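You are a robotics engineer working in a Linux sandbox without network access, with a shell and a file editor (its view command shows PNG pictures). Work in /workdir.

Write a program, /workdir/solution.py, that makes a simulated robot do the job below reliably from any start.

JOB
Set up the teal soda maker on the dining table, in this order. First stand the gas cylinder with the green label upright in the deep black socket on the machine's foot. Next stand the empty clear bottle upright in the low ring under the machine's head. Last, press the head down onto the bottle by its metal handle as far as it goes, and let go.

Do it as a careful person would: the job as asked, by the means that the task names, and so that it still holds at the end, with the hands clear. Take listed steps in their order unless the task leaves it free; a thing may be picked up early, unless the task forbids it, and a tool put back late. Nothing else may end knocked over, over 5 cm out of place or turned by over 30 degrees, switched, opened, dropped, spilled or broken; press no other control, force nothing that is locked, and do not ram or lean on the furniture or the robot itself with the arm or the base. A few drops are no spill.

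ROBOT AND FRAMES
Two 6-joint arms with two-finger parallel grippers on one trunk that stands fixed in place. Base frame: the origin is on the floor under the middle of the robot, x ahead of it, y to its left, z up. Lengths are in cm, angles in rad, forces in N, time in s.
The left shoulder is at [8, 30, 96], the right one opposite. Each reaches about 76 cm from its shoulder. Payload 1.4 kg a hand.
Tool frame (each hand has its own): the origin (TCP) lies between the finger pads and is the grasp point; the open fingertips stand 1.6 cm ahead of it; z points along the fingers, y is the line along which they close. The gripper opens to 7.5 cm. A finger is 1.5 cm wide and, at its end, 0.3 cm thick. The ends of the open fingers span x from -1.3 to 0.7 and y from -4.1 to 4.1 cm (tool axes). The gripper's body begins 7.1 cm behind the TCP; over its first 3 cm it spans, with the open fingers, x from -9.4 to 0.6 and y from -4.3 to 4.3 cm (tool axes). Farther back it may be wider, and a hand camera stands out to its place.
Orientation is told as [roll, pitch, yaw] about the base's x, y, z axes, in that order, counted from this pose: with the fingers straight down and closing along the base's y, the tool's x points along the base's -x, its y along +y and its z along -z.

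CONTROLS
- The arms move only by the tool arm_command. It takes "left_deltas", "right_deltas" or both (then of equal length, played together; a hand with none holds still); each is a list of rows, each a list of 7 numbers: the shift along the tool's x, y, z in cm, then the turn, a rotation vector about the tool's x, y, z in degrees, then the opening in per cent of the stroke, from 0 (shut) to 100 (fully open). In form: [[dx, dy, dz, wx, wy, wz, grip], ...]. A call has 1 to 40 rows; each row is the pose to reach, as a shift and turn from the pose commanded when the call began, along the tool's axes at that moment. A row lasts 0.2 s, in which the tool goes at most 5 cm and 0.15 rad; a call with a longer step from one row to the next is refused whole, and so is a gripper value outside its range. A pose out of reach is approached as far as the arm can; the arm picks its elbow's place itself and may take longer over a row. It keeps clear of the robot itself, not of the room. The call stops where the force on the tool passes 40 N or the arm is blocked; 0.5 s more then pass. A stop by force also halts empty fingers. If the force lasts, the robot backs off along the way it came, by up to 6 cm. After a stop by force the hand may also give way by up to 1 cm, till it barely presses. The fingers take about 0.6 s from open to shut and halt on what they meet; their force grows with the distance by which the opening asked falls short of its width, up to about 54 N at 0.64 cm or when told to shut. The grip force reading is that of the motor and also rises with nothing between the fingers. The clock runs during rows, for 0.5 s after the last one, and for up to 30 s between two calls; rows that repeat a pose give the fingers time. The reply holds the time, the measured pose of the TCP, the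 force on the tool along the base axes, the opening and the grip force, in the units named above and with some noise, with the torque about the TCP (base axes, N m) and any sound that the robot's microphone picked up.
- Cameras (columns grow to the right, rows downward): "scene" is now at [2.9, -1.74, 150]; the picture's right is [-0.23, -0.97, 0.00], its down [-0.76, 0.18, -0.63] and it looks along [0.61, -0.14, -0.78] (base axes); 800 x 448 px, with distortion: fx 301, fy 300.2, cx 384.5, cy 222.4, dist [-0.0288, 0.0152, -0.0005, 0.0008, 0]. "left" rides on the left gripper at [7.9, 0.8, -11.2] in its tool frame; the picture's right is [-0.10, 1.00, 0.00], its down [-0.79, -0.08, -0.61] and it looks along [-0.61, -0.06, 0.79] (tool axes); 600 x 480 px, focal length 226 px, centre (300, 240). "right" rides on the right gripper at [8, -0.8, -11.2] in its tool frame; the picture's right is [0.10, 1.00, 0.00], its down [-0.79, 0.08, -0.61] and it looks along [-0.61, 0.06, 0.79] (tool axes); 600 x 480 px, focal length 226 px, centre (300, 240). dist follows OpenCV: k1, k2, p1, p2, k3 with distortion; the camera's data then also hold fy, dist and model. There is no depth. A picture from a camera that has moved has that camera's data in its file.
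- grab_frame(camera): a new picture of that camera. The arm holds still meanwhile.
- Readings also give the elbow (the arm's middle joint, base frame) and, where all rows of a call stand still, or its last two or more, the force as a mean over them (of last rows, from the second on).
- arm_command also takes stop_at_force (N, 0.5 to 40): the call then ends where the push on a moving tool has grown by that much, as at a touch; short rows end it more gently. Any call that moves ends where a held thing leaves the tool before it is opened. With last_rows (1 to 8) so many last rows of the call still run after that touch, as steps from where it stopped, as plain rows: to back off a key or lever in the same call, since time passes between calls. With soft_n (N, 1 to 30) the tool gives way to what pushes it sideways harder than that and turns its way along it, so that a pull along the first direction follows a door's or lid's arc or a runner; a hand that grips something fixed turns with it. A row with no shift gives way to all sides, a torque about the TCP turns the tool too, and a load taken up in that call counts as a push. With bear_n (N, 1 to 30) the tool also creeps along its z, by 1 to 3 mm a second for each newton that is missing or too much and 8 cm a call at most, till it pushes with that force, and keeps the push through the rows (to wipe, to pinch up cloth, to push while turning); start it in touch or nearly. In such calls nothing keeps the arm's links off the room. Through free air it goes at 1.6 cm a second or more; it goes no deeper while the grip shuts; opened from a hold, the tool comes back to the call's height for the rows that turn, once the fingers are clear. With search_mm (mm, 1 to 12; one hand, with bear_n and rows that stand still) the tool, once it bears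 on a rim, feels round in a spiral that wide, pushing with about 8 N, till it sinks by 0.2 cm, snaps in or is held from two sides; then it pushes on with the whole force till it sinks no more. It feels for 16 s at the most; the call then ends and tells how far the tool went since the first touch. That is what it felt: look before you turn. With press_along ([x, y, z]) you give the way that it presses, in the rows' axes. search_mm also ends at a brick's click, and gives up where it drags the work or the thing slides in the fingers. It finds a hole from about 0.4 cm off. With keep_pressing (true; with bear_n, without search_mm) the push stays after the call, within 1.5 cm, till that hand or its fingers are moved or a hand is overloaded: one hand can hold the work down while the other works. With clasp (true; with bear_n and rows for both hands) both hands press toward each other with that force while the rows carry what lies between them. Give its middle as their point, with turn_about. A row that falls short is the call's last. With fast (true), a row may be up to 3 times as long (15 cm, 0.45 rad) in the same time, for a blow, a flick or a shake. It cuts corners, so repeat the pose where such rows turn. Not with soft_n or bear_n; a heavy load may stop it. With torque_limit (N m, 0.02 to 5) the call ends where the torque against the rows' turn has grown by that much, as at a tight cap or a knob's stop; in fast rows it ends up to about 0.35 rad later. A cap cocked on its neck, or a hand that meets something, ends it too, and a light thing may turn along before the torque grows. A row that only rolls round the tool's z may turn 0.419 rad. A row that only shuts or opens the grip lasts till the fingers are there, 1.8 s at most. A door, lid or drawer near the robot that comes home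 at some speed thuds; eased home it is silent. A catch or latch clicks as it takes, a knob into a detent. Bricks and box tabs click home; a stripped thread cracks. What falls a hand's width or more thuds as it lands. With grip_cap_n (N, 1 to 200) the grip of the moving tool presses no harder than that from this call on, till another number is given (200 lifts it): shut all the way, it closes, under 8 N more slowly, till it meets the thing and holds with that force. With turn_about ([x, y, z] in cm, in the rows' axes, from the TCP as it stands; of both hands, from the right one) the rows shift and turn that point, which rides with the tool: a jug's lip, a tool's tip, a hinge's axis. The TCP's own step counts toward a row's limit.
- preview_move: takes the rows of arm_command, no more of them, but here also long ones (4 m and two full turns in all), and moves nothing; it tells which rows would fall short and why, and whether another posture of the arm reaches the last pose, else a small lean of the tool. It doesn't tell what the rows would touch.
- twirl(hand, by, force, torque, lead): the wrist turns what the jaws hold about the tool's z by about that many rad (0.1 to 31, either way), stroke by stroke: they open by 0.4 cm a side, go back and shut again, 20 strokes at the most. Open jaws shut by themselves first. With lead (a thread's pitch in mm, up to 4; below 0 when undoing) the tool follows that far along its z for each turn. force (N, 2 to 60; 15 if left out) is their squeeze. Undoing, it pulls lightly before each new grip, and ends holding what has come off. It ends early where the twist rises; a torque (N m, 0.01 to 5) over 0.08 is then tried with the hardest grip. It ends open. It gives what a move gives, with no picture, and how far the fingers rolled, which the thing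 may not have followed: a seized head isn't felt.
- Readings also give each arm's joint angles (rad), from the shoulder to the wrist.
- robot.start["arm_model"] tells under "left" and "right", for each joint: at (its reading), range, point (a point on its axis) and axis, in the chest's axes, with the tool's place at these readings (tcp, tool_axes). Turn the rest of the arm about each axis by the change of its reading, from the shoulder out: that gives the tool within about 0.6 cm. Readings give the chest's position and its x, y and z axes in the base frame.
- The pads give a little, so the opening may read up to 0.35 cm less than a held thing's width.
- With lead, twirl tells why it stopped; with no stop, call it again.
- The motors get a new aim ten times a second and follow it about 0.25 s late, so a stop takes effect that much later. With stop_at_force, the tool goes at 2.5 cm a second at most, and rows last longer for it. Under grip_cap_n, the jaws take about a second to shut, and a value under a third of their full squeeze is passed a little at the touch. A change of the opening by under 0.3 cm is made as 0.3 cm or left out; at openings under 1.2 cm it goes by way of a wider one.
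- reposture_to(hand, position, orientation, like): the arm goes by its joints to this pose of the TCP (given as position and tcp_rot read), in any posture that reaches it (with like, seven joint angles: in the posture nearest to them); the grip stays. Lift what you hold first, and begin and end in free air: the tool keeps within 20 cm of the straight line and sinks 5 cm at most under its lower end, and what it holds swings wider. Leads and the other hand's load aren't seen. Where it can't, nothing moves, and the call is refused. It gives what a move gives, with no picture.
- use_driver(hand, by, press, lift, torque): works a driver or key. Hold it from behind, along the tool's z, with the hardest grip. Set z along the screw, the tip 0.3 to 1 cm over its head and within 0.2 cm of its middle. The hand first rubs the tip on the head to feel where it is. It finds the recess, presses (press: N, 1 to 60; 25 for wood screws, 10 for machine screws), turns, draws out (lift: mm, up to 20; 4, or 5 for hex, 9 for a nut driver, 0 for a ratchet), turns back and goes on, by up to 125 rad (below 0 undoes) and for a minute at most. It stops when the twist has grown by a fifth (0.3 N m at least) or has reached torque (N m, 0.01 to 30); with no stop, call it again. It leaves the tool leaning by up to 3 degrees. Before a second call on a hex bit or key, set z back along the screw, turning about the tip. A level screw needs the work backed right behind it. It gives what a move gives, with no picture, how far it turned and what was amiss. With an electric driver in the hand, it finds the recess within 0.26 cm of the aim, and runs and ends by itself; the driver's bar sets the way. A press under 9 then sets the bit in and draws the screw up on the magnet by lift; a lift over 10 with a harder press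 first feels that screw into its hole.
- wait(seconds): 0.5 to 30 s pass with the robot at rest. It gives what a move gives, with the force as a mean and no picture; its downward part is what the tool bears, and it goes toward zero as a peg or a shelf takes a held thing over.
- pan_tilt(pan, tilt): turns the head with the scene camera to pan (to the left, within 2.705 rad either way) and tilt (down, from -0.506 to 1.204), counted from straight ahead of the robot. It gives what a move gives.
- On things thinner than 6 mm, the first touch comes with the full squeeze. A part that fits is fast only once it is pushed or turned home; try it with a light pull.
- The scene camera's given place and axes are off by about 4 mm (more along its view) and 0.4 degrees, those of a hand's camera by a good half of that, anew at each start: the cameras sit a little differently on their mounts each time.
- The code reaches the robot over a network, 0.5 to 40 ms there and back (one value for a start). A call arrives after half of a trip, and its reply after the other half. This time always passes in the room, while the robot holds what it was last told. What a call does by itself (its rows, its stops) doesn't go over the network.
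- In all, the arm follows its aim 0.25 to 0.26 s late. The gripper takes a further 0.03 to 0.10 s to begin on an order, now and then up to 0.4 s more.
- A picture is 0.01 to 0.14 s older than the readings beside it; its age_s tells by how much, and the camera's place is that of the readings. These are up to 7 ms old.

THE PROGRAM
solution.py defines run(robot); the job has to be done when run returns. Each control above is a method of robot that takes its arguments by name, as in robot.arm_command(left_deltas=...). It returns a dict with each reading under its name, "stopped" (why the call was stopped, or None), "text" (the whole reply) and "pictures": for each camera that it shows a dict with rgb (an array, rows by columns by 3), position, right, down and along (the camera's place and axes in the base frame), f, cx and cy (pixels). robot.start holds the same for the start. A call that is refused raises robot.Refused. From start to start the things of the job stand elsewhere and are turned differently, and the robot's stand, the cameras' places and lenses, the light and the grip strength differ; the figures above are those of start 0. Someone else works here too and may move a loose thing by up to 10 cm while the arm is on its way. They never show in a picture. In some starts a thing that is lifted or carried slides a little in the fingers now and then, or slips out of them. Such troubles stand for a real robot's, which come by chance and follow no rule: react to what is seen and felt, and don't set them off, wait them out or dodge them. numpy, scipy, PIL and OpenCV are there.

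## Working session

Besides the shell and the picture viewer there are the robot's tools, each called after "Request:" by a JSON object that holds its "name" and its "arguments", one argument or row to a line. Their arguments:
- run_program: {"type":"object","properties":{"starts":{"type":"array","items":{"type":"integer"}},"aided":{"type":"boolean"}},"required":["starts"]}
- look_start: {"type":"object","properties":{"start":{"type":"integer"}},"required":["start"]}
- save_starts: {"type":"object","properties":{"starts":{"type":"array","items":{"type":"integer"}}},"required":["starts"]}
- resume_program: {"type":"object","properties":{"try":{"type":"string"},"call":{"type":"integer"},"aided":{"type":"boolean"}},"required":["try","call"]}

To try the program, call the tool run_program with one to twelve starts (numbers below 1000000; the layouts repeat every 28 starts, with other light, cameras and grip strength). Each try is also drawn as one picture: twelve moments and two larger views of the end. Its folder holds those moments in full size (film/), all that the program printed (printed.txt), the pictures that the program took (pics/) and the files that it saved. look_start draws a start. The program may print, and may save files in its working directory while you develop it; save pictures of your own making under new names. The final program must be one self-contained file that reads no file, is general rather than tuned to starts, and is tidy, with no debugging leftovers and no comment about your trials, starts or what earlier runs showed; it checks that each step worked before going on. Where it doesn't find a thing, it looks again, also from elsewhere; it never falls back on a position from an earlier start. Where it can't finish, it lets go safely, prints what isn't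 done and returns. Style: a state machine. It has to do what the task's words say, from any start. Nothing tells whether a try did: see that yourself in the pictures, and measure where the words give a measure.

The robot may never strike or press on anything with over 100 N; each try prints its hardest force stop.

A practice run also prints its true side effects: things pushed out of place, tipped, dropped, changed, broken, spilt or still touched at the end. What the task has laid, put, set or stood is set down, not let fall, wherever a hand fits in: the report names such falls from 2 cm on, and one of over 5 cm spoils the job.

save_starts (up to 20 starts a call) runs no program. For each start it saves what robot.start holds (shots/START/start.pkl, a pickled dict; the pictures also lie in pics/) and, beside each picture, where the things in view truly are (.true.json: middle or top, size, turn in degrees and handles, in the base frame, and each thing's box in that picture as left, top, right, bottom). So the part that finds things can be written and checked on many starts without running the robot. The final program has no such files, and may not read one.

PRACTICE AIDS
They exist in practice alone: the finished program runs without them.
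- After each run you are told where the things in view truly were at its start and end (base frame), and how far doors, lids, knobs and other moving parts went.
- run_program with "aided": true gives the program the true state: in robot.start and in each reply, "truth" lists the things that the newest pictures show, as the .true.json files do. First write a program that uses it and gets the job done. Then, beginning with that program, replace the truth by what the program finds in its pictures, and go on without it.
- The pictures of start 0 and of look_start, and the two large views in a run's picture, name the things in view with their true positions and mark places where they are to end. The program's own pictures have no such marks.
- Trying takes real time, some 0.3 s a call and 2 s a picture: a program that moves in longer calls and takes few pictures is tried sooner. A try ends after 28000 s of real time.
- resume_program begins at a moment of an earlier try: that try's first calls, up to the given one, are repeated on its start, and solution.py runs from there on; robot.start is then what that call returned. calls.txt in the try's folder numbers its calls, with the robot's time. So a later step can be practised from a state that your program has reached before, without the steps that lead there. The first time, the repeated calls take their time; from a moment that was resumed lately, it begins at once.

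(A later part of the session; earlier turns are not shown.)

```bash
cd /workdir/dev; cat p3_vision.py p4_world.py
```

```text
# -------------------------------------------------------------------- vision

def tealness(rgb):
    return (rgb[..., 1] - rgb[..., 0]) / (rgb[..., 1] + rgb[..., 0] + 20)


def greenness(rgb):
    return (2 * rgb[..., 1] - rgb[..., 0] - rgb[..., 2]) / (rgb.sum(-1) + 30)


def coolness(rgb):
    return (rgb[..., 1] + rgb[..., 2] - 2 * rgb[..., 0]) / (rgb.sum(-1) + 30)


def ramp(value, low, high):
    return np.clip((value - low) / (high - low), 0, 1)


def sample(image, pixels):
    """The image's values at fractional pixels, given in an array of any shape."""
    flat = np.clip(pixels.reshape(-1, 2), -1e4, 1e4).astype(np.float32)
    grid = np.r_[flat, np.zeros((1000 - len(flat) % 1000, 2), np.float32)].reshape(-1, 1000, 2)
    values = cv2.remap(image, grid, None, cv2.INTER_LINEAR, borderMode=cv2.BORDER_REPLICATE)
    tail = image.shape[2:]
    return values.reshape((-1,) + tail)[:len(flat)].reshape(pixels.shape[:-1] + tail)


class View:
    """A picture with its lens, its camera's frame as read, and a mask of its usable pixels."""

    def __init__(self, camera, picture):
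        self.camera = camera
        self.rgb = cv2.GaussianBlur(np.asarray(picture["rgb"], np.float32), (0, 0), 0.7)
        u, _, vt = np.linalg.svd(np.array([picture[k] for k in ("right", "down", "along")]).T)
        self.read = frame(picture["position"], u @ vt)
        self.focal = np.array([picture["f"], picture.get("fy", picture["f"])])
        self.centre = np.array([picture["cx"], picture["cy"]]) - 0.5
        self.distortion = picture.get("dist")
        self.usable = np.zeros(self.rgb.shape[:2], np.float32)
        self.usable[3:-3, 3:-3] = 1

    def pixels(self, points):
        """Pixels of points that are given in the camera's frame."""
        p = np.where(points[..., 2:] > 1, points[..., :2] / np.maximum(points[..., 2:], 1), 5.0)
        if self.distortion is not None:
            k1, k2, p1, p2, k3 = self.distortion
            x, y, r2 = p[..., 0], p[..., 1], dot(p, p)
            gain = 1 + r2 * (k1 + r2 * (k2 + r2 * k3))
            p = np.stack([x * gain + 2 * p1 * x * y + p2 * (r2 + 2 * x * x),
                          y * gain + p1 * (r2 + 2 * y * y) + 2 * p2 * x * y], -1)
        return p * self.focal + self.centre

    def without(self, bodies, margin):
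        """The usable pixels, less convex bodies whose corners are given in the camera's frame."""
        mask = self.usable.copy()
        for corners in bodies:
            hull = cv2.convexHull(self.pixels(corners).astype(np.int32))
            cv2.fillConvexPoly(mask, hull, 0)
            cv2.polylines(mask, [hull], True, 0, 2 * margin)
        return mask

    def edge_candidates(self, pixels, normals, kinds, span):
        """Offsets and strengths (0 to 1) of the fitting edges along each normal."""
        steps = np.arange(-span - 4, span + 5.0)
        line = pixels[:, None] + steps[:, None] * normals[:, None]
        tangents = (normals[:, ::-1] * [-1, 1])[:, None]
        strips = np.array([sample(self.rgb, line + k * tangents) for k in (-3, -1.5, 0, 1.5, 3)])
        mean = strips.mean(0)

        def at(k):
            return mean[:, 4 + k:len(steps) - 4 + k]

        inner, outer = (at(-2) + at(-3) + at(-4)) / 3, (at(2) + at(3)) / 2
        change = at(1) - at(-1)
        size = norm(change)
        slant = norm(strips[3] + strips[4] - strips[0] - strips[1])[:, 4:-4] / 4.5
        aligned = size ** 2 / (size ** 2 + (8 if span < 10 else 3) * slant ** 2 + 1e-6)
        green = ramp(greenness(inner) - greenness(outer), 0.04, 0.15)
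        teal = ramp(tealness(inner) + greenness(inner) - tealness(outer) - greenness(outer),
                    0.01, 0.09)
        by_kind = {
            TEAL_EDGE: (0.25 + 0.75 * teal) * size / (size + 12),
            BLACK_EDGE: (change[..., 1] > 0) * size / (size + 10),
            LABEL_EDGE: (0.45 + 0.55 * green) * size / (size + 8),
            LABEL_RIM: green * size / (size + 8),
            METAL_EDGE: 0.7 * size / (size + 12),
            CLEAR_EDGE: ((0.55 + 0.45 * ramp(coolness(inner) - coolness(outer), 0.0, 0.06))
                         * size / (size + 6)),
        }
        strength = np.choose(kinds[:, None], [by_kind[k] for k in sorted(by_kind)])
        strength *= aligned * (sample(self.usable, line[:, 4:-4]) > 0.99)
        before, here, after = size[:, :-2], size[:, 1:-1], size[:, 2:]
        strength = strength[:, 1:-1] * ((here > before) & (here >= after))
        offsets = steps[5:-5] + np.clip(
            0.5 * (before - after) / np.minimum(before - 2 * here + after, -1e-6), -0.5, 0.5)
        best = np.argsort(-strength, 1)[:, :3 + span // 4]
        return np.take_along_axis(offsets, best, 1), np.take_along_axis(strength, best, 1)


class Fit:
    """The pose of a shape in one picture, as a twist from its expected frame in the camera.

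    Two further unknowns widen the outline, in pixels and in cm. `support` tells how well the
    `count` visible outline points lie on edges of the picture.
    """

    TRUST = 0.5

    def __init__(self, view, shape, expected, spread, hidden, rng):
        self.view, self.shape, self.expected, self.hidden = view, shape, expected, hidden
        fringe = np.clip(norm(expected[:3, 3]) / 25, 0.6, 1.8) if shape.edge == CLEAR_EDGE else 0.35
        prior = np.diag(np.square([0] * 6 + [fringe, 0.04]))
        prior[:6, :6] = spread
        self.stiffness = np.linalg.inv(prior)
        self.twist, self.spread = np.zeros(8), prior
        self.support, self.count = 0.0, 0
        tries = rng.standard_normal((120, 8)) @ np.linalg.cholesky(prior).T
        tries *= np.linspace(0, 1.6, len(tries))[:, None]
        for scale, most in ((1.0, 44), (0.15, 8), (0.0, 4)):
            if not self.improve(scale * tries[::1 if scale == 1 else 6], most):
                break

    @property
    def evidence(self):
        """How much of the outline is matched beyond what chance would match."""
        return (self.support - 0.25) * self.count

    def visible_outline(self):
        """Pixels, normals and kinds of the outline, and its motion with the unknowns."""
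        T = self.expected @ from_twist(self.twist[:6])
        eye = inverse(T)[:3, 3]
        points, normals, kinds = self.shape.outline(eye, self.view.focal[0])
        pixels = self.view.pixels(apply(T, points))
        seen = sample(self.view.usable, pixels) > 0.99
        for inward in (0, 3 / self.view.focal[0] * norm(points - eye)[:, None]):
            seen &= ~self.hidden(apply(T, points - inward * normals))
        points, normals, kinds, pixels = points[seen], normals[seen], kinds[seen], pixels[seen]
        tangents = unit(np.cross(normals, points - eye))
        along, out = (100 * (self.view.pixels(apply(T, points + d / 100)) - pixels)
                      for d in (tangents, normals))
        out -= unit(along) * dot(unit(along), out)[:, None]
        scale = norm(out)[:, None]
        motion = np.c_[scale * normals, scale * np.cross(points, normals), scale ** 0, scale]
        return pixels, unit(out), kinds, motion

    def improve(self, tries, most):
        """Lets each try climb to the nearest match with the edges and blends the best ones."""
        pixels, normals, kinds, motion = self.visible_outline()
        self.count, self.support = len(pixels), 0.0
        if self.count < 12:
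            return False
        span = int(np.clip(2.6 * np.percentile((tries @ motion.T).std(0), 80) + 4, 4, most))
        offsets, strengths = self.view.edge_candidates(pixels, normals, kinds, span)
        finest = 0.8 + 0.035 * motion[:, 7]
        for blur in np.geomspace(max(span / 4, 1), 0.7, 14):
            width = np.maximum(blur, finest)
            miss = offsets - (tries @ motion.T)[..., None]
            match = strengths * np.exp(-0.5 * (miss / width[:, None]) ** 2)
            miss = np.take_along_axis(miss, match.argmax(2)[..., None], 2)[..., 0]
            match = match.max(2)
            weights = self.TRUST * match / width ** 2
            normal = (weights[:, None] * motion.T) @ motion + self.stiffness
            pull = (weights * miss) @ motion - (self.twist + tries) @ self.stiffness
            tries = tries + np.linalg.solve(normal, pull[..., None])[..., 0]
        ends = self.twist + tries
        scores = self.TRUST * match.sum(1) - 0.5 * dot(ends @ self.stiffness, ends)
        best = scores.argmax()
        odds = np.exp(scores - scores[best])
        apart = ends - ends[best]
        self.twist = ends[best]
        self.spread = np.linalg.inv(normal[best]) + (odds * apart.T) @ apart / odds.sum()
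        self.support = np.average(match[best], weights=EDGE_WORTH[kinds])
        return True


def best_apart(scores, places, count, distance):
    """Indices of the highest scores whose places lie some way apart."""
    scores, chosen = scores.copy(), []
    for _ in range(count):
        chosen.append(scores.argmax())
        scores[norm(places - places[chosen[-1]]) < distance] = -np.inf
    return chosen


def table_grid(step, height):
    x, y = np.meshgrid(np.arange(14, 100, step), np.arange(-65, 66, step))
    return np.c_[x.ravel(), y.ravel(), np.full(x.size, height)]


def machine_guesses(view, camera, machine, table):
    """Frames on the table at which the machine would cover the most teal of the picture."""
    teal = cv2.GaussianBlur(tealness(view.rgb) * (greenness(view.rgb) > 0.04), (0, 0), 2.5)
    teal = (teal - cv2.GaussianBlur(teal, (0, 0), 40)) * view.usable
    inside = np.array([(x, y, 1.5) for x in (-12, -4, 4, 12) for y in (-5, 5)]
                      + [(x, -5.3, z) for x in (-11, -6, 6, 11) for z in (9, 17, 25)]
                      + [(-0.5, -3, z) for z in (12, 22, 30, 35, 40, 46)]
                      + [(x, y, 43 - machine.slide) for x in (-10, -5, 4, 9) for y in (-1.5, 2)])
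    places, headings = table_grid(1.5, table), np.arange(-180, 180, 7.5) * DEG
    to_camera = inverse(camera)
    scores = np.array([
        sample(teal, view.pixels(apply(to_camera, places[:, None] + inside @ rot(h * UP).T)))
        .mean(1) for h in headings])
    poses = np.concatenate([np.c_[places, np.tile(12 * compass(h), (len(places), 1))]
                            for h in headings])
    return [frame(poses[i, :3], rot(headings[i // len(places)] * UP))
            for i in best_apart(scores.ravel(), poses, 5, 5.0)]


def vessel_guesses(view, camera, vessel, table, mask):
    """Frames on the table at which the vessel's colour stands out from what is beside it."""
    colour = cv2.GaussianBlur((greenness if vessel.label else coolness)(view.rgb), (0, 0), 1.5)
    heights = np.array([4.5, 5.5, 14, 15] if vessel.label else [1, 4, 7, 10, 13, 16, 19])
    places = table_grid(1.0, table)
    middle = places[:, None] + heights[:, None] * UP
    aside = unit(np.cross(middle - camera[:3, 3], UP)) * vessel.radius_at(heights)[:, None]
    pixels = [view.pixels(apply(inverse(camera), middle + k * aside))
              for k in (-1.4, -0.5, 0.5, 1.4)]
    a, b, c, d = (sample(colour, p) for p in pixels)
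    step = np.clip(np.minimum(b - a, c - d), -0.1, 0.4 if vessel.label else 0.2)
    scores = (step * sample(mask, pixels[1]) * sample(mask, pixels[2])).mean(1)
    return [frame(places[i]) for i in best_apart(scores, places, 6, 3.5)]


# ------------------------------------------------------- what is known of the scene

TABLE_HEIGHT = 76.0
ARM_ERRORS = {
    "zero": np.array([1, 1, 1, 3, 3, 3]) * DEG,
    "gain": np.full(6, 0.4 * DEG),
    "flex": np.array([0.01, 0.07, 0.07, 0.07, 0.07, 0.07]),
    "play": np.array([0.1, 0.1, 0.15, 0.3, 0.35, 0.35]) * DEG,
    "base": np.array([1, 1, 0.6, 0.3 * DEG, 0.3 * DEG, 0.1 * DEG]),
    "tool": np.array([0.25, 0.25, 0.25, 0.3 * DEG, 0.3 * DEG, 0.1 * DEG]),
    "lens": np.array([0.13, 0.13, 0.2, 0.17 * DEG, 0.17 * DEG, 0.17 * DEG]),
}
USUAL_FLEX = 0.05
OWN_WEIGHT = np.array([0, 16, 10, 2, 2, 0])
SCENE_LENS = np.array([0.25, 0.25, 0.4, 0.27 * DEG, 0.27 * DEG, 0.27 * DEG])
PICTURE_NOISE = np.array([0.04, 0.04, 0.04, 0.1 * DEG, 0.1 * DEG, 0.15 * DEG])
GOOD_SUPPORT = {"machine": 0.33, "gas cylinder": 0.32, "bottle": 0.3}
GOOD_SUPPORT_IN_MACHINE = {"gas cylinder": 0.22, "bottle": 0.26}
NUDGE = np.array([0.25, 0.25, 0.05, 0.1 * DEG, 0.1 * DEG, 0])
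SHOVE = np.array([1, 1, 0, 0, 0, 3 * DEG])
SLIDE = np.array([0.1, 0.02, 0.6, 0.3 * DEG, 2.0 * DEG, 0])


class World:
    """A Kalman filter over the things' poses and the errors of the arms and cameras.

    A thing's frame is its parent's (the table, the machine or a hand), then its `mount`, then
    the filter's twist, and then a step down its axis by `pivot`.
    """

    def __init__(self):
        self.machine = Machine()
        self.rng = np.random.default_rng(0)
        sigmas = {(side, name): s for side in SIDES for name, s in ARM_ERRORS.items()}
        sigmas.update({("scene", "lens"): SCENE_LENS, "table": np.array([0.5])})
        sigmas.update({thing: np.zeros(6) for thing in (self.machine, *VESSELS)})
        ends = np.cumsum([len(s) for s in sigmas.values()])
        self.part = {k: slice(end - len(s), end) for (k, s), end in zip(sigmas.items(), ends)}
        self.x = np.zeros(ends[-1])
        self.P = np.diag(np.concatenate(list(sigmas.values())) ** 2)
        self.parent, self.mount, self.pivot = {}, {}, {}
        self.joints, self.opening, self.read = {}, {}, {}
        self.load = dict.fromkeys(SIDES, 0.0)
        self.give = {side: np.zeros(6) for side in SIDES}

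    def take_readings(self, reply):
        for side in SIDES:
            T = self.read[side] = read_tool(reply, side)
            q = joints_for(side, T[:3, 3], T[:3, :3])[0]
            if side in self.joints:
                keep = math.exp(-norm(q - self.joints[side]) / 0.8)
                self.loosen((side, "play"), ARM_ERRORS["play"] * math.sqrt(1 - keep ** 2), keep)
            self.joints[side], self.opening[side] = q, reply[side + "_grip_width"]
            self.give[side] = sag(jacobian_at(side, q)) * (OWN_WEIGHT + self.load[side])

    def loosen(self, key, sigmas, keep=1.0):
        """Keeps a share of what is known of one part of the state and adds doubt to it."""
        i = self.part[key]
        self.x[i] *= keep
        self.P[i, :] *= keep
        self.P[:, i] *= keep
        self.P[i, i] += np.diag(np.square(sigmas))

    @property
    def table(self):
        return TABLE_HEIGHT + self.x[self.part["table"]][0]

    def tool(self, side, x=None, q=None):
        """The true tool frame at the joint readings q (the present ones if left out)."""
        x = self.x if x is None else x
        q = self.joints[side] if q is None else q
        zero, gain, flex, play, base, tool, _ = (x[self.part[side, k]] for k in ARM_ERRORS)
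        bent = (q + zero + play + gain * (q - [0, 0.4, 1.5, 0, 0, 0])
                + (USUAL_FLEX + flex) * self.give[side])
        return (frame(HUB[side]) @ from_twist(base) @ frame(-HUB[side])
                @ forward(side, bent) @ from_twist(tool))

    def readings_for(self, side, goal):
        """The joint readings at which the tool is truly at the goal frame."""
        aim = goal
        for _ in range(4):
            q = joints_for(side, aim[:3, 3], aim[:3, :3])[0]
            aim = goal @ inverse(self.tool(side, q=q)) @ forward(side, q)
        return joints_for(side, aim[:3, 3], aim[:3, :3])[0]

    def camera(self, view, x=None):
        x = self.x if x is None else x
        T = view.read @ from_twist(x[self.part[view.camera, "lens"]])
        if view.camera in SIDES:
            T = self.tool(view.camera, x) @ inverse(self.read[view.camera]) @ T
        return T

    def parent_frame(self, parent, x):
        if parent in SIDES:
            return self.tool(parent, x)
        if parent is self.machine:
            return self.frame_of(parent, x)
        return frame((TABLE_HEIGHT + x[self.part["table"]][0]) * UP)

    def frame_of(self, thing, x=None):
        if not self.knows(thing):
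            raise Setback(f"the {thing.name} is out of sight")
        x = self.x if x is None else x
        return (self.parent_frame(self.parent[thing], x) @ self.mount[thing]
                @ from_twist(x[self.part[thing]]) @ frame(-self.pivot[thing] * UP))

    def knows(self, thing):
        return thing in self.parent

    def forget(self, thing):
        self.parent = {k: parent for k, parent in self.parent.items() if thing not in (k, parent)}

    def standing(self, but=None):
        """The frames of the vessels that no hand holds."""
        return {v: self.frame_of(v) for v in VESSELS
                if self.knows(v) and self.parent[v] not in SIDES and v is not but}

    def stand_of(self, vessel):
        """Where the vessel's base would be if it hung upright from its grasp point."""
        grasp = vessel.grasp_height * UP
        return apply(self.frame_of(vessel), grasp) - grasp

    def in_hand(self, vessel):
        return inverse(self.tool(self.parent[vessel])) @ self.frame_of(vessel)

    def ground_under(self, point):
        """The place on the table or on the machine's foot that lies under a point."""
        local = apply(inverse(self.frame_of(self.machine)), point)
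        local[2] = RING.floor[2] * (plan_distance(local, *self.machine.FOOT) < 0)
        return apply(self.frame_of(self.machine), local)

    def off_seat(self, vessel):
        """The vessel's frame as seen from the floor of its holder."""
        seat = self.frame_of(self.machine) @ frame(vessel.holder.floor)
        return inverse(seat) @ self.frame_of(vessel)

    def seated(self, thing):
        """Whether a vessel stands free and upright on the floor of its holder."""
        if self.parent.get(thing) is not self.machine:
            return False
        T = self.off_seat(thing)
        return bool(norm(T[:2, 3]) < thing.holder.inner - thing.radius + 0.4
                    and abs(T[2, 3]) < 0.3 + 0.3 * thing.holder.depth
                    and norm(T[:2, 2]) < 2.5 * DEG)

    def doubt_of(self, side):
        """How uncertain the hand's place is, as seen from the machine."""
        rows = self.sensitivity(lambda x: inverse(self.frame_of(self.machine, x))
                                @ self.tool(side, x))[:3]
        return math.sqrt(np.linalg.eigvalsh(rows @ self.P @ rows.T)[-1])

    def held_by(self, side):
        return next((v for v in VESSELS if self.parent.get(v) == side), None)

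    def sensitivity(self, frame_at):
        """How a frame, given as a function of the state, twists with the state."""
        step = 1e-5
        back = inverse(frame_at(self.x))
        D = np.array([back @ frame_at(self.x + step * e) for e in np.eye(len(self.x))])
        return np.c_[D[:, :3, 3], D[:, 2, 1], D[:, 0, 2], D[:, 1, 0]].T / step

    def put(self, thing, T, sigmas):
        """Starts afresh with a thing that rests at the frame T."""
        on_foot = thing in VESSELS and self.ground_under(T[:3, 3])[2] > self.table + 1
        self.parent[thing], self.pivot[thing] = self.machine if on_foot else "table", 0.0
        self.mount[thing] = inverse(self.parent_frame(self.parent[thing], self.x)) @ T
        self.loosen(thing, sigmas, keep=0.0)

    def attach(self, vessel, side):
        """From now on the vessel rides with a hand. Its y axis is turned to the jaws' line."""
        def in_hand(x):
            return inverse(self.tool(side, x)) @ self.frame_of(vessel, x)

        hand = inverse(in_hand(self.x))
        grip = frame(hand[2, 3] * UP, rot(math.atan2(-hand[0, 1], hand[1, 1]) * UP))
        change = np.eye(len(self.x))
        change[self.part[vessel]] = self.sensitivity(lambda x: in_hand(x) @ grip)
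        self.mount[vessel] = in_hand(self.x) @ grip
        self.parent[vessel], self.pivot[vessel] = side, hand[2, 3]
        self.x[self.part[vessel]] = 0
        self.P = change @ self.P @ change.T
        rows = np.eye(len(self.x))[self.part[vessel]][[1, 3]]
        self.loosen(vessel, [0.15, 0.5, 0.05, 1.5 * DEG, 0.5 * DEG, 0])
        off_centre = np.array([-self.mount[vessel][1, 3], self.mount[vessel][1, 2]])
        self.correct(rows, off_centre, [0.05, 0.3 * DEG])

    def correct(self, rows, surprise, sigmas):
        """The Kalman update for a measurement of `rows` times the state."""
        gain = self.P @ rows.T @ np.linalg.inv(rows @ self.P @ rows.T + np.diag(np.square(sigmas)))
        self.x += gain @ surprise
        self.P -= gain @ rows @ self.P
        self.P = (self.P + self.P.T) / 2

    def balls(self, side):
        T = self.tool(side)
        return arm_balls(side, joints_for(side, T[:3, 3], T[:3, :3])[0], T[:3, 3], T[:3, :3],
                         self.opening[side])

    def view(self, camera, picture):
        view = View(camera, picture)
        if camera in SIDES:
            to_camera = inverse(self.camera(view)) @ self.tool(camera)
            view.usable = view.without([apply(to_camera, hull)
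                                        for hull in hand_hulls(self.opening[camera])], 8)
        return view

    def hidden(self, view, points, but=None):
        """Which points of the base frame an arm or a thing hides from the camera."""
        eye = self.camera(view)[:3, 3]
        hidden = np.zeros(len(points), bool)
        for thing in self.parent:
            if thing is not but:
                back = inverse(self.frame_of(thing))
                hidden |= thing.hides(apply(back, eye), apply(back, points))
        for side in SIDES:
            if side != view.camera:
                centres, radii = self.balls(side)
                along = unit(points - eye) @ (centres - eye).T
                near = norm(centres - eye) ** 2 - along ** 2 < (radii + 0.7) ** 2
                hidden |= (near & (along > 0) & (along < norm(points - eye)[:, None] + 1)).any(1)
        return hidden

    def fit(self, view, thing, doubt=np.zeros(6)):
        """Fits a thing's outline near its expected pose. Changes nothing."""
        def in_camera(x):
            return inverse(self.camera(view, x)) @ self.frame_of(thing, x)

        rows, camera = self.sensitivity(in_camera), self.camera(view)
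        own = rows[:, self.part[thing]] * doubt
        spread = rows @ self.P @ rows.T + own @ own.T + np.diag(PICTURE_NOISE ** 2)
        fit = Fit(view, thing, in_camera(self.x), spread,
                  lambda points: self.hidden(view, apply(camera, points), thing), self.rng)
        fit.rows, fit.doubt, fit.before = rows, doubt, spread
        needed = GOOD_SUPPORT_IN_MACHINE if self.parent[thing] is self.machine else GOOD_SUPPORT
        fit.good = fit.count >= 25 and fit.support >= needed[thing.name]
        return fit

    def accept(self, fit):
        """The Kalman update for a fit."""
        self.loosen(fit.shape, fit.doubt)
        root = np.linalg.cholesky(fit.before)
        white = np.linalg.inv(root)
        shares, axes = np.linalg.eigh(white @ fit.spread[:6, :6] @ white.T)
        gain = self.P @ fit.rows.T @ white.T
        self.x += gain @ white @ fit.twist[:6]
        self.P -= (gain @ axes * (1 - np.clip(shares, 0, 1))) @ (gain @ axes).T

    def follow(self, view, thing, doubt=np.zeros(6), mishap=None):
        """Fits a thing and takes the fit in. The wider doubt of a `mishap` is used only where
        it explains the picture clearly better."""
        fit = self.fit(view, thing, doubt)
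        if mishap is not None:
            wider = self.fit(view, thing, mishap)
            if wider.good and (wider.support - fit.support) * wider.count > 4 + 0.02 * fit.count:
                fit = wider
        if fit.good:
            self.accept(fit)
        return fit

    def follow_all(self, view, doubts, mishap=None):
        """Follows the machine and the given vessels, the best seen of them first."""
        doubts = {self.machine: 0.1 * NUDGE, **doubts}
        order = sorted(filter(self.knows, doubts),
                       key=lambda thing: -self.fit(view, thing, doubts[thing]).evidence)
        return {thing: self.follow(view, thing, doubts[thing], mishap if thing in VESSELS else None)
                for thing in order}

    def guesses(self, view, thing):
        """Frames at which a thing may be in a picture, each with its doubt."""
        camera = self.camera(view)
        if thing is self.machine:
            return [(T, 1.3 * SHOVE) for T in machine_guesses(view, camera, thing, self.table)]
        machine = self.frame_of(self.machine)
        mask = view.without([apply(inverse(camera) @ machine, list(itertools.product(*zip(a, b))))
                             for a, b, _ in self.machine.teal_boxes()], 1)
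        return ([(T, 1.3 * SHOVE) for T in vessel_guesses(view, camera, thing, self.table, mask)]
                + [(machine @ frame(thing.holder.floor), NUDGE)])

    def search(self, view, thing):
        """Looks for a thing all over the picture. Returns whether it was found."""
        self.forget(thing)
        found = []
        for T, sigmas in self.guesses(view, thing):
            self.put(thing, T, sigmas)
            fit = self.fit(view, thing)
            if fit.good and fit.count >= 45 and not self.overlaps(thing):
                found.append((fit, T, sigmas))
        self.forget(thing)
        if found:
            fit, T, sigmas = max(found, key=lambda entry: entry[0].evidence)
            self.put(thing, T, sigmas)
            self.accept(fit)
        return bool(found)

    def find_slide(self, view):
        """Sets the head as far down as fits the picture best."""
        def match(slide):
            self.machine.slide = slide
            return self.fit(view, self.machine).evidence

        self.machine.slide = max(np.linspace(0, self.machine.STROKE, 9), key=match)

    def overlaps(self, thing):
        if thing is self.machine:
            return False
        axis = apply(self.frame_of(thing), thing.balls()[0])
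        return any(other.distance(apply(inverse(self.frame_of(other)), axis)).min() < 0.5
                   for other in self.parent if other is not thing)
```

```bash
cd /workdir/dev; cat p5_plan.py p6_arm.py hook.py
```

```text
# ------------------------------------------------------------------ planning

CARRY_HEIGHT = 2.0
CLUTTER_HEIGHT = 10.0
WORK_AREA = ((-60.0, -26.0), (32.0, 45.0), 0.0)
PLATFORM = ((-10.0, -43.0, 0.0), (11.5, 43.0, 89.5), 0.0)
MAST = ((-10.0, -8.0, 0.0), (7.0, 8.0, 160.0), 0.0)
HAND_BALLS = len(hand_balls(0))
SHORT_COSTS = {0.0: 0.0, 0.7: 2.0, 1.15: 10.0, 2.5: 100.0}
LEAN_COST = 2.5 / DEG
DIPS = np.array([-8, 0, 8, 15, 22]) * DEG

Errand = collections.namedtuple("Errand", "side vessel dip short spot")
Errand.__doc__ = "A hand takes a vessel to a spot of the table or, with no spot, to its holder."


class Room:
    """What one arm has to keep clear of: things at given frames, the table and the robot.

    `held` is a vessel with its frame in the hand.
    """

    def __init__(self, world, side, frames, opening=FULL_OPENING, held=None, other_arm=True,
                 handle=True):
        self.side, self.opening, self.held, self.table = side, opening, held, world.table
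        self.to_machine = inverse(world.frame_of(world.machine))
        self.boxes = world.machine.boxes()[not handle:]
        self.vessels = [(vessel, inverse(T)) for vessel, T in frames.items()]
        self.other = world.balls(other_side(side)) if other_arm else None
        self.zero, self.base = world.x[world.part[side, "zero"]], world.x[world.part[side, "base"]]
        self.comfort = 2.5 + 2 * world.doubt_of(side)

    def freedom(self, position, axes, load):
        """What is left to the joints' limits and to a straight elbow, scaled like the gaps."""
        q, spare = joints_for(self.side, position - self.base[:3], axes)
        both = np.stack([q, q - load * sag(jacobian(self.side, q, position, axes))]) - self.zero
        angle = np.minimum(both - JOINT_LOW, JOINT_HIGH - both).min((0, -1))
        bend = both[..., 2].min(0) - STRAIGHT_ELBOW
        reach = np.where(spare > 0, bend / (30 * DEG), spare - 0.3)
        return np.stack([angle / (4 * DEG), reach * np.abs(reach)], -1)

    def leaned(self, poses, pivots, leans):
        """The poses, turned about points so that what they hold leans out of the machine."""
        turns = Rotation.from_rotvec(np.multiply.outer(-leans, self.to_machine[0, :3]))
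        return np.concatenate([pivots + turns.apply(poses[..., :3] - pivots),
                               pose_angles(turns.as_matrix() @ pose_axes(poses))], -1)

    def carried(self, poses):
        """Sets poses that hold the vessel upright as it travels: low over the table, and
        near its holder as it has to come in there."""
        if not self.held:
            return poses
        vessel, in_hand = self.held
        base = poses[:, :3] + pose_axes(poses) @ in_hand[:3, 3]
        local = apply(self.to_machine, base) - vessel.holder.floor
        near = ramp(norm(local[:, :2]), 16.5, 12.5)
        height = near * vessel.holder.entry + (1 - near) * (CARRY_HEIGHT - vessel.holder.floor[2])
        return shifted(self.leaned(poses, base, near * vessel.holder.leans[-1]),
                       (height - local[:, 2])[:, None] * UP)

    def clearances(self, poses, load=0.0):
        """Gaps of several kinds for each pose, scaled so that 0 is a touch and 1 is ample."""
        position, axes = poses[:, :3], pose_axes(poses)
        q = joints_for(self.side, position, axes)[0]
        centres, radii = arm_balls(self.side, q, position, axes, self.opening)
        local = apply(self.to_machine, centres)
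        machine = np.min([box_distance(local, *box) for box in self.boxes], 0) - radii
        clutter = np.maximum(centres[..., 2] - self.table - CLUTTER_HEIGHT,
                             -plan_distance(local, *WORK_AREA))
        hand = centres[:, :HAND_BALLS + 2]
        gaps = [machine[:, :14] * 1.5, machine[:, 14:],
                np.minimum(centres[..., 2] - self.table, clutter) - radii,
                np.minimum(box_distance(centres, *PLATFORM), box_distance(centres, *MAST)) - radii,
                norm((hand - HUB[self.side])[..., :2]) - 7 - radii[:HAND_BALLS + 2]]
        gaps += [vessel.distance(apply(back, centres)) - radii for vessel, back in self.vessels]
        if self.other:
            apart = norm(centres[:, ::2, None] - self.other[0][::2]) - self.other[1][::2]
            gaps.append((apart.min(2) - radii[::2]) / 2.5)
        if self.held:
            gaps += self.held_gaps(position, axes)
        return np.c_[np.stack([gap.min(1) for gap in gaps], 1) / self.comfort,
                     self.freedom(position, axes, load)]

    def held_gaps(self, position, axes):
        """The gaps of the held vessel, as a stack of discs. Gaps in height count threefold."""
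        vessel, in_hand = self.held
        discs = position[:, None] + (apply(in_hand, vessel.heights[:, None] * UP)
                                     @ np.swapaxes(axes, -1, -2))
        local = apply(self.to_machine, discs)
        gaps = [corner_distance(plan_distance(local, low, high, radius) - vessel.radii,
                                3 * np.maximum(low[2] - local[..., 2], local[..., 2] - high[2]))
                for low, high, radius in self.boxes]
        return [np.min(gaps, 0)] + [other.distance(apply(back, discs)) - vessel.radii
                                    for other, back in self.vessels]

    def risk(self, poses, load=0.0):
        """A cost that grows as the gaps shrink. It is infinite for impossible poses."""
        risk = np.full(len(poses), np.inf)
        reached = self.freedom(poses[:, :3], pose_axes(poses), load).min(1) > 0
        if reached.any():
            gaps = self.clearances(poses[reached], load)
            risk[reached] = np.where(gaps.min(1) > 0,
                                     (1 / np.clip(gaps, 1e-6, 2) - 0.5).sum(1), np.inf)
        return risk

    def best_grips(self, vessel, bases, dip, lean=0.0, least_short=0.0):
        """For each place of a vessel, the risk of the best way to hold it there at this lean,
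        and the pose that holds it upright. The hand may stay short of the vessel's middle."""
        swings = np.arange(-100, 101, 2.5 if len(bases) == 1 else 20) * DEG
        shorts = [s for s in SHORT_COSTS if s >= least_short and (len(bases) == 1 or s == 0)]
        swing, short = (a.ravel() for a in np.meshgrid(swings, shorts))
        reach, pivots = bases - HUB[self.side], bases.repeat(len(swing), 0)
        poses = np.zeros((len(bases), len(swing), 6))
        poses[..., :3], poses[..., 5] = bases[:, None] + vessel.grasp_height * UP, dip
        poses[..., 3] = np.arctan2(reach[:, 1], reach[:, 0])[:, None] + swing
        poses = backed(poses, short[:, None])
        risk = self.grip_risk(self.leaned(poses.reshape(-1, 6), pivots, lean), vessel.weight)
        risk = (risk.reshape(len(bases), -1) + [SHORT_COSTS[s] for s in short] + swing ** 2
                + LEAN_COST * lean)
        best = np.arange(len(bases)), risk.argmin(1)
        return risk[best], poses[best]

    def grip_risk(self, poses, load):
        """The risk of poses, together with that of drawing the hand back from them."""
        risk = self.risk(poses, load)
        for distance in (3.5, 7.0):
            able = np.isfinite(risk)
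            if able.any():
                risk[able] += 0.5 * self.risk(backed(poses[able], distance))
        return risk

    def route(self, start, goal, rng, load=0.0):
        """Corner poses of a way that keeps clear, or None. Near its ends it may be as tight
        as they are."""
        ends = np.array([start, goal])
        at_ends = self.clearances(self.carried(ends), load)
        roam = [18, 18, 0, 0.9, 0, 0] if self.held else [20, 20, 20, 0.9, 0, 0.5]
        low, high = ends.min(0) - np.multiply(roam, [1, 1, 0, 1, 1, 0.3]), ends.max(0) + roam
        for share in (1.0, 0.6, 0.3):
            def free(a, b):
                poses = line(a, b, 1.2)
                growth = share * np.maximum(pose_gap(poses, ends[:, None]) - 3, 0) / 18
                needed = (at_ends[:, None] - 0.04 / share + growth[..., None]).min(0)
                gaps = self.clearances(self.carried(poses), load)
                return (gaps >= np.minimum(needed, share)).all()

            corners = connect(start, goal, free, lambda: rng.uniform(low, high))
            if corners:
                return shorten(corners, free, rng)
        return None


def connect(start, goal, free, draw):
    """Grows two random trees until they see each other."""
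    if free(start, goal):
        return [start, goal]
    trees = [[start]], [[goal]]

    def nearest(tree, pose):
        return tree[pose_gap(np.array([branch[-1] for branch in tree]), pose).argmin()]

    for turn in range(1500):
        target = draw()
        branch = nearest(trees[turn % 2], target)
        tip = line(branch[-1], target, (3, 7, 14)[turn % 3])[0]
        if free(branch[-1], tip):
            trees[turn % 2].append(branch + [tip])
            facing = nearest(trees[1 - turn % 2], tip)
            if free(tip, facing[-1]):
                return (branch + [tip] + facing[::-1])[::-1 if turn % 2 else 1]
    return None


def shorten(corners, free, rng):
    for attempt in range(120):
        if len(corners) < 3:
            break
        i, j = np.sort(rng.choice(len(corners) - 1, 2, replace=False))
        cut = [] if attempt % 2 else [corners[k] + rng.random() * (corners[k + 1] - corners[k])
                                      for k in (i, j)]
        if free(*(cut or (corners[i], corners[j + 1]))):
            corners = corners[:i + 1] + cut + corners[j + 1:]
    return corners


def along(corners, step):
    """Evenly spaced poses along corner poses, without the first."""
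    corners = np.array(corners)
    marks = np.r_[0, np.cumsum(pose_gap(corners[1:], corners[:-1]) + 1e-6)]
    wanted = np.linspace(0, marks[-1], int(marks[-1] / step) + 2)[1:]
    return np.stack([np.interp(wanted, marks, column) for column in corners.T], 1)


def other_side(side):
    return SIDES[side == SIDES[0]]


class Planner:
    """Chooses which hand takes which vessel where."""

    def __init__(self, world, spots):
        self.world, self.spots = world, spots
        self.machine = world.frame_of(world.machine)

    def grips(self, side, vessel, bases, frames, leans=(0.0,)):
        """Risks and poses of holding the vessel at these places, for each dip of the hand."""
        def best(dip):
            return min((Room(self.world, side, frames, vessel.opening_at(lean), other_arm=False)
                        .best_grips(vessel, bases, dip, lean) for lean in leans),
                       key=lambda grips: grips[0].min())

        risks, poses = zip(*map(best, DIPS))
        return np.array(risks) + 6 * (DIPS[:, None] - 12 * DEG) ** 2, np.array(poses)

    def chains(self, vessel, base, frames):
        """Ways to bring a vessel to its holder, best first: lists of (errand, pick, place)."""
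        floor = apply(self.machine, vessel.holder.floor)
        picks = {s: self.grips(s, vessel, base[None], frames) for s in SIDES}
        drops = {s: self.grips(s, vessel, floor[None], frames, vessel.holder.leans) for s in SIDES}
        relays = {s: self.grips(s, vessel, self.spots, frames) for s in SIDES}
        detour = (self.crowding(vessel, frames) + 4
                  + (norm(self.spots - base) + 2 * norm(self.spots - floor)) / 30)
        ways = []

        def leg(side, starts, i, ends, j, spot=None):
            k = (starts[0][:, i] + ends[0][:, j]).argmin()
            short = 0.7 * (spot is None and norm(ends[1][k, j, :2] - floor[:2]) > 0.1)
            return Errand(side, vessel, DIPS[k], short, spot), starts[1][k, i], ends[1][k, j]

        for last in SIDES:
            ways.append(((picks[last][0] + drops[last][0]).min(),
                         [leg(last, picks[last], 0, drops[last], 0)]))
            for first in SIDES:
                risk = ((picks[first][0] + relays[first][0]).min(0) + detour
                        + (relays[last][0] + drops[last][0]).min(0))
                ways += [(risk[i],
                          [leg(first, picks[first], 0, relays[first], i, self.spots[i]),
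                           leg(last, relays[last], i, drops[last], 0)])
                         for i in best_apart(-risk, self.spots, 3, 8.0)]
        return [legs for risk, legs in sorted(ways, key=lambda way: way[0]) if np.isfinite(risk)]

    def crowding(self, vessel, frames):
        """A cost of setting the vessel down at each spot, from what stands near it."""
        things = {self.world.machine: self.machine, **frames}
        gap = np.min([thing.distance(apply(inverse(T), self.spots + 2 * UP))
                      for thing, T in things.items()], 0) - vessel.radius
        return np.where(gap > 3, 8 / np.clip(gap, 1, 8), np.inf)

    def sweep(self, legs, frames):
        """Balls that fill the room which these legs need, or None if one has no way."""
        balls = []
        for errand, pick, place in legs:
            side, vessel = errand.side, errand.vessel
            in_hand = inverse(from_pose(pick)) @ frame(pick[:3] - vessel.grasp_height * UP)
            room = Room(self.world, side, frames, vessel.grasp_width, (vessel, in_hand), False)
            corners = room.route(pick, place, self.world.rng, vessel.weight)
            if corners is None:
                return None
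            poses = room.carried(along([backed(pick, 8), *corners, backed(place, 8)], 3.0))
            position, axes = poses[:, :3], pose_axes(poses)
            centres, radii = arm_balls(side, joints_for(side, position, axes)[0], position, axes,
                                       FULL_OPENING)
            balls.append(np.c_[centres.reshape(-1, 3), np.tile(radii, len(poses))])
            balls.append(np.c_[position - 10 * UP, np.full(len(poses), vessel.radius)])
        return np.concatenate(balls)

    def workable(self, vessel, frames):
        """The first errand of the best way that can be gone, and the room which that way needs."""
        base = self.world.stand_of(vessel)
        for legs in self.chains(vessel, base, frames):
            balls = self.sweep(legs, frames)
            if balls is not None:
                return legs[0][0], balls
        raise Setback(f"no way was found to bring the {vessel.name} to its place")

    def next_errand(self, vessel):
        """The next errand towards the vessel's holder. It may be to move the other one aside."""
        frames = self.world.standing(but=vessel)
        loose = [other for other in frames if not self.world.seated(other)]
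        if not loose:
            return self.workable(vessel, frames)[0]
        errand, balls = self.workable(vessel, {})
        other, base = loose[0], self.world.stand_of(loose[0])
        gaps = np.array([(other.distance(balls[:, :3] - spot) - balls[:, 3]).min()
                         for spot in (base, *self.spots)])
        if gaps[0] > 5:
            return errand
        return self.aside(other, gaps[1:]) or self.workable(vessel, frames)[0]

    def aside(self, vessel, gaps):
< truncated lines 291-298 >
...uts = (self.grips(side, vessel, b, frames) for b in (base[None], self.spots))
            drops = self.grips(side, vessel, floor[None], frames, vessel.holder.leans)
            there = picks[0] + puts[0]
            risk = there.min(0) + cost + np.minimum((puts[0] + drops[0]).min(0), 60)
            for i in best_apart(-risk, self.spots, 3, 8.0):
                k = there[:, i].argmin()
                ways.append((risk[i], (Errand(side, vessel, DIPS[k], 0.0, self.spots[i]),
                                       picks[1][k, 0], puts[1][k, i])))
        return next((leg[0] for risk, leg in sorted(ways, key=lambda way: way[0])
                     if np.isfinite(risk) and self.sweep([leg], frames) is not None), None)


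def bare_spots(world, view):
    """Places near the machine, less those where the picture shows something else than table."""
    machine, camera = world.frame_of(world.machine), world.camera(view)
    local = np.array(list(itertools.product(np.arange(-29, 20, 3.0), np.arange(-19, 33, 3.0), [0])))
    spots = apply(machine, local[world.machine.distance(local + UP) > 5])
    patch = np.concatenate([r * compass(np.arange(0, 6.28, 0.8 / r)) for r in (1, 2.2, 3.4, 4.6)])
    points = (spots[:, None] + patch).reshape(-1, 3)
    pixels = view.pixels(apply(inverse(camera), points))
    seen = sample(view.usable, pixels) > 0.99
    for shift in 2 * compass(np.arange(4) * math.pi / 2):
        seen &= ~world.hidden(view, points + shift)
        for vessel, T in world.standing().items():
            back = inverse(T)
            seen &= ~vessel.crossed(apply(back, camera[:3, 3]), apply(back, points + shift))
    colour = coolness(sample(view.rgb, pixels))
    odd = seen & (colour > 0.3 * np.median(colour[seen] if seen.any() else 0))
    return spots[odd.reshape(len(spots), -1).mean(1) < 0.08]


# -------------------------------------------------------------------- motion

JOINT_FRICTION = np.array([0.12, 0.35, 0.3, 0.25, 0.2, 0.15]) * DEG


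class Arm:
    """Moves one soft arm to true poses.

    The command lies beyond the wanted joint angles by what the joints give under the weight
    that the hand bears, by their friction in the way that they last moved, and by a trim that
    is learnt from the readings.
    """

    def __init__(self, robot, world, side):
        self.robot, self.world, self.side = robot, world, side
        self.opening, self.squeeze = FULL_OPENING, 200
        self.anchor()

    def anchor(self):
        """Takes the arm's present place as the wanted and the commanded one."""
        self.wanted, self.command = self.world.joints[self.side], self.world.read[self.side]
        self.trim = self.sent_trim = self.way = np.zeros(6)
        self.bearing = self.world.load[self.side] = 0.0

    @property
    def pose(self):
        """The true pose that the hand is told to hold."""
        return to_pose(self.world.tool(self.side, q=self.wanted))

    def aim(self):
        q = (self.wanted - self.bearing * sag(jacobian_at(self.side, self.wanted))
             + self.sent_trim + self.way * JOINT_FRICTION)
        q[2] = max(q[2], STRAIGHT_ELBOW + DEG)
        return forward(self.side, np.clip(q, JOINT_LOW, JOINT_HIGH))

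    def lag(self):
        """How far the joints lag, less that part of it which hardly shows at the tool."""
        motions = jacobian_at(self.side, self.wanted) * [1, 1, 1, 15, 15, 15]
        weights = motions @ motions.T
        lag = self.wanted - self.world.joints[self.side]
        return np.clip(np.linalg.solve(weights + 9 * np.eye(6), weights @ lag), -3 * DEG, 3 * DEG)

    def play(self, poses, bearing=None, opening=None, learn=True):
        """Goes through poses, one per row, and eases over to a new bearing and opening.
        Unless the hand touches something, what it then lags is learnt for the next move."""
        def eased(old, new):
            return np.linspace(old, old if new is None else new, len(poses) + 1)[1:]

        rows, last = [], self.command
        reached = self.wanted - learn * self.lag()
        for pose, self.bearing, self.opening, self.sent_trim in zip(
                poses, eased(self.bearing, bearing), eased(self.opening, opening),
                eased(self.sent_trim, self.trim)):
            self.wanted = self.world.readings_for(self.side, from_pose(pose))
            moves = np.abs(self.wanted - reached) > 0.2 * DEG
            self.way = np.clip(self.way + moves * np.sign(self.wanted - reached), -1, 1)
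            reached = np.where(moves & (self.way != 0), self.wanted, reached)
            twist = to_twist(inverse(last) @ self.aim())
            parts = int(max(norm(twist[:3]) / 4.5, norm(twist[3:]) / 0.13)) + 1
            rows += [(last @ from_twist(twist * (k + 1) / parts), self.opening)
                     for k in range(parts)]
            last = rows[-1][0]
        self.world.load[self.side] = self.bearing
        for first in range(0, len(rows), 40):
            self.send(rows[first:first + 40])
        if learn:
            self.trim = np.clip(self.trim + 0.7 * self.lag(), -6 * DEG, 6 * DEG)

    def send(self, rows):
        back, deltas = inverse(self.command), []
        for T, width in rows:
            twist = to_twist(back @ T)
            deltas.append(np.r_[twist[:3], twist[3:] / DEG,
                                np.clip(100 * width / FULL_OPENING, 0, 100)].tolist())
        reply = self.robot.arm_command(**{self.side + "_deltas": deltas}, grip_cap_n=self.squeeze)
        self.command = rows[-1][0]
        world = self.world
        world.take_readings(reply)
        vessel = world.held_by(self.side)
        if reply["stopped"]:
            self.anchor()
        if vessel and world.opening[self.side] < vessel.grasp_width - 1.0:
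            world.put(vessel, frame(world.ground_under(world.stand_of(vessel))), 1.5 * SHOVE)
            raise Setback(f"the {vessel.name} left the {self.side} hand")
        if reply["stopped"]:
            if vessel:
                self.bear_again(vessel.weight, reply[self.side + "_joint angles"])
            raise Setback(f"the {self.side} arm was {reply['stopped']}")

    def bear_again(self, weight, posture):
        """Sets a known command after a stop, from which a loaded arm has sagged away."""
        self.bearing = self.world.load[self.side] = weight
        aim = self.aim()
        angles = Rotation.from_matrix(aim[:3, :3] @ FINGERS_DOWN).as_euler("xyz")
        self.world.take_readings(self.robot.reposture_to(
            hand=self.side, position=aim[:3, 3].tolist(), orientation=angles.tolist(),
            like=list(posture)))
        self.command = aim

    def travel(self, corners, speed=3.0):
        """Goes along corner poses without a halt, at `speed` cm per row."""
        poses = along(corners, 0.2)
        shares = np.linspace(0, 1, int(len(poses) * 0.26 / speed) + 3)[1:]
        shares -= 0.1 * np.sin(2 * math.pi * shares)
        self.play(poses[np.round(shares * (len(poses) - 1)).astype(int)])

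    def step(self, goal, speed=1.0, **changes):
        """Goes straight to a pose near by."""
        rows = max(int(pose_gap(self.pose, goal) / speed) + 1, 4)
        self.play(np.linspace(self.pose, goal, rows + 1)[1:], **changes)

    def miss(self, goal, point=(0, 0, 0)):
        """How far a point that rides with the hand is from where the goal pose puts it."""
        return norm(apply(self.world.tool(self.side), point) - apply(from_pose(goal), point))

    def settle(self, goal, within, point=(0, 0, 0)):
        """Steps to a pose until a point of the hand is there. Fails if it stays far off."""
        trim = self.trim
        for _ in range(6):
            self.step(goal)
            if self.miss(goal, point) < within:
                return
        if self.miss(goal, point) > within + 1.0:
            self.trim = trim
            self.stay(4)
            raise Setback(f"the {self.side} hand does not get to its place")

    def stay(self, rows, **changes):
        self.play([self.pose] * rows, learn=False, **changes)

    def release(self, opening):
        """Eases the fingers open and draws the hand back."""
        self.opening = self.world.opening[self.side] - 0.6
        self.stay(5, opening=opening)
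        grip = self.pose
        for distance in (0, 2.5, 5, 8):
            self.step(backed(grip, distance))




# ======== development hook (not in the final file)
import pickle, time, traceback, os
FAULTS = 0
def run(robot):
    np.set_printoptions(precision=2, suppress=True, linewidth=220)
    L = open('log.txt', 'w'); snaps = []; moves = []; S = dict(n=0, truth={}, pic=0, t=0, states=[], state='')
    def log(*a): print(*a, file=L); L.flush()
    def note(r):
        S['fresh'] = {t['name']: t for t in r.get('truth') or []}; S['truth'].update(S['fresh'])
        S['t'] = r.get('time_s', S['t'])
    def extra():
        tm = S['truth'].get('soda maker')
        if not tm: return ''
        if S['state'] == 'press': return S['fresh'].get('soda maker head', {}).get('now'), S['fresh'].get('soda maker', {}).get('centre')
        t = job.errand and S['fresh'].get(NAME[job.errand.vessel.name])
        return 'T %s %s' % (apply(inverse(frame([*tm['centre'][:2], 88.5], rot((tm['yaw'] - 180) * DEG * UP))), t['centre']).round(1), t.get('tilt')) if t else ''
    class R:
        start = robot.start; Refused = robot.Refused
        def __getattr__(self, k):
            def f(**kw):
                r = getattr(robot, k)(**kw); S['n'] += 1; note(r)
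                if k == 'grab_frame': S['pic'] = S['n']
                if r.get('stopped'): log('  !!', S['n'], r['stopped'], r['text'][-300:])
                elif k == 'arm_command' and any(w in r['text'] for w in ('sound', 'heard', 'short', 'reach')): log('  ??', S['n'], [l for l in r['text'].split('\n') if not l.startswith(('left_', 'right_', 'chest', 'head p', 'time_s'))])
                if k == 'arm_command':
                    s = 'left' if 'left_deltas' in kw else 'right'; a = job.arms[s]; T = read_tool(r, s); q = joints_for(s, T[:3, 3], T[:3, :3])[0]
                    moves.append(dict(n=S['n'], side=s, wanted=a.wanted, q=q, trim=a.trim, cmd=joints_for(s, a.command[:3, 3], a.command[:3, :3])[0], bearing=a.bearing, state=S['state'], width=r[s + '_grip_width'], F=r[s + '_contact_force']))
                    log('    m', S['n'], s[0], len(kw[s + '_deltas']), T[:3, 3].round(1), 'err', T[:3, 3] - forward(s, a.wanted)[:3, 3], 'lag', ((a.wanted - q) / DEG).round(1), 'b%.1f' % a.bearing, 'w', r[s + '_grip_width'], 'Fz', r[s + '_contact_force'][2], extra())
                return r
            return f
    note(robot.start)
    job = Job(R()); w = job.world
    NAME = {'machine': 'soda maker', 'gas cylinder': 'gas cylinder', 'bottle': 'soda bottle'}
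    oa, of = w.follow, w.search
    def report(tag, view, thing):
        if not w.knows(thing): return log('  ', tag, thing.name, 'unknown')
        M = w.frame_of(w.machine); out = []; tm = S['truth'].get('soda maker')
        if tm: Mt = frame([*tm['centre'][:2], 76], rot((tm['yaw'] - 180) * DEG * UP))
        if thing is w.machine:
            out = [M[:3, 3], '%.1f' % (math.atan2(M[1, 0], M[0, 0]) / DEG)]
            if view.camera in SIDES: out += ['zero', w.x[w.part[view.camera, 'zero']] / DEG, 'base', w.x[w.part[view.camera, 'base']][:3]]
        else:
            T = inverse(M) @ w.frame_of(thing); out = [getattr(w.parent[thing], 'name', w.parent[thing]), T[:3, 3], 'tilt', T[:2, 2] / DEG]; t = S['fresh'].get(NAME[thing.name])
            if w.parent[thing] in SIDES: out += ['grip', inverse(w.in_hand(thing))[:3, 3]]
            if t and tm: out += ['ERR', apply(T, 12.5 * UP) - apply(inverse(Mt), t['centre']), 'true tilt', t.get('tilt')]
        log('  ', tag, S['pic'], view.camera, thing.name[:3], *out)
    def follow(view, thing, *a, **k):
        snap = dict(x=w.x.copy(), P=w.P.astype(np.float64), things={t.name: (getattr(w.parent[t], 'name', w.parent[t]), w.mount[t], w.pivot[t]) for t in w.parent}, joints=dict(w.joints), opening=dict(w.opening), read=dict(w.read), load=dict(w.load), give=dict(w.give), slide=w.machine.slide, pic=S['pic'], camera=view.camera, thing=thing.name, args=a, truth=dict(S['truth']), fresh=list(S['fresh']), state=S['state'])
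        f = oa(view, thing, *a, **k); snap.update(support=f.support, count=f.count, good=f.good); snaps.append(snap)
        report('%s %.2f/%d d%.1f' % ('fit' if f.good else 'BAD', f.support, f.count, math.sqrt(f.twist[:6] @ np.linalg.solve(f.before, f.twist[:6]))), view, thing); return f
    def search(view, thing, *a, **k):
        r = of(view, thing, *a, **k); report('search', view, thing); return r
    w.follow, w.search = follow, search
    rng = np.random.default_rng(int(np.asarray(robot.start['pictures']['scene']['rgb'], np.int64).sum())); done = set()
    def shove(v, d):
        for _ in range(50):
            p = w.stand_of(v) + d()
            if w.machine.distance(apply(inverse(w.frame_of(w.machine)), p)[None] + 2 * UP)[0] > v.radius + 3 and norm((p - HUB[job.errand.side])[:2]) < 75:
                log('  FAULT shift', v.name, p - w.stand_of(v)); w.put(v, frame(p), NUDGE); job.origin = p; return
    def fault(name):
        if not FAULTS: return
        e = job.errand
        if name == 'approach' and (e.vessel, e.spot is None) not in done and rng.random() < .5:
            done.add((e.vessel, e.spot is None)); shove(e.vessel, lambda: rng.uniform(3, 10) * compass(rng.uniform(0, 6.28)))
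        if name == 'looked' and (e.vessel, e.spot is None) not in done:
            done.add((e.vessel, e.spot is None)); h = job.grip_pose()[3]; shove(e.vessel, lambda: rng.uniform(1.5, 7) * compass(h + rng.uniform(1.5, 4.8)))
        if name == 'carry' and FAULTS == 2 and e.vessel is CYLINDER: raise Setback('test')
    ost = job.still_there
    def still_there(d):
        r = ost(d)
        if r and S['state'] == 'approach': fault('looked')
        return r
    job.still_there = still_there
    def wrap_state(name):
        f = getattr(job, name)
        def g():
            S['state'] = name; S['states'].append(name); e = job.errand
            log('==', name, 'call', S['n'], 't', S['t'], *((e.side, e.vessel.name, 'dip', round(e.dip / DEG), e.spot) if name == 'approach' else (round(job.heading / DEG), round(job.lean / DEG)) if name == 'set_down' else ()))
            try: fault(name); return f()
            except Exception as ex: log('  XX', repr(ex)); raise
        g.__name__ = name; setattr(job, name, g)
    for name in 'begin survey choose approach grasp lift carry set_down let_go reach_handle press check_head recover check_seat give_up stand_up'.split():
        if hasattr(job, name): wrap_state(name)
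    t0 = time.process_time()
    try: job.run()
    except Exception: print(traceback.format_exc()[-900:])
    print('calls', S['n'], 'cpu %.0f' % (time.process_time() - t0), 'grasps', S['states'].count('lift'), 'slide %.1f' % w.machine.slide)
    pickle.dump(dict(snaps=snaps, moves=moves), open('log.pkl', 'wb'))
```

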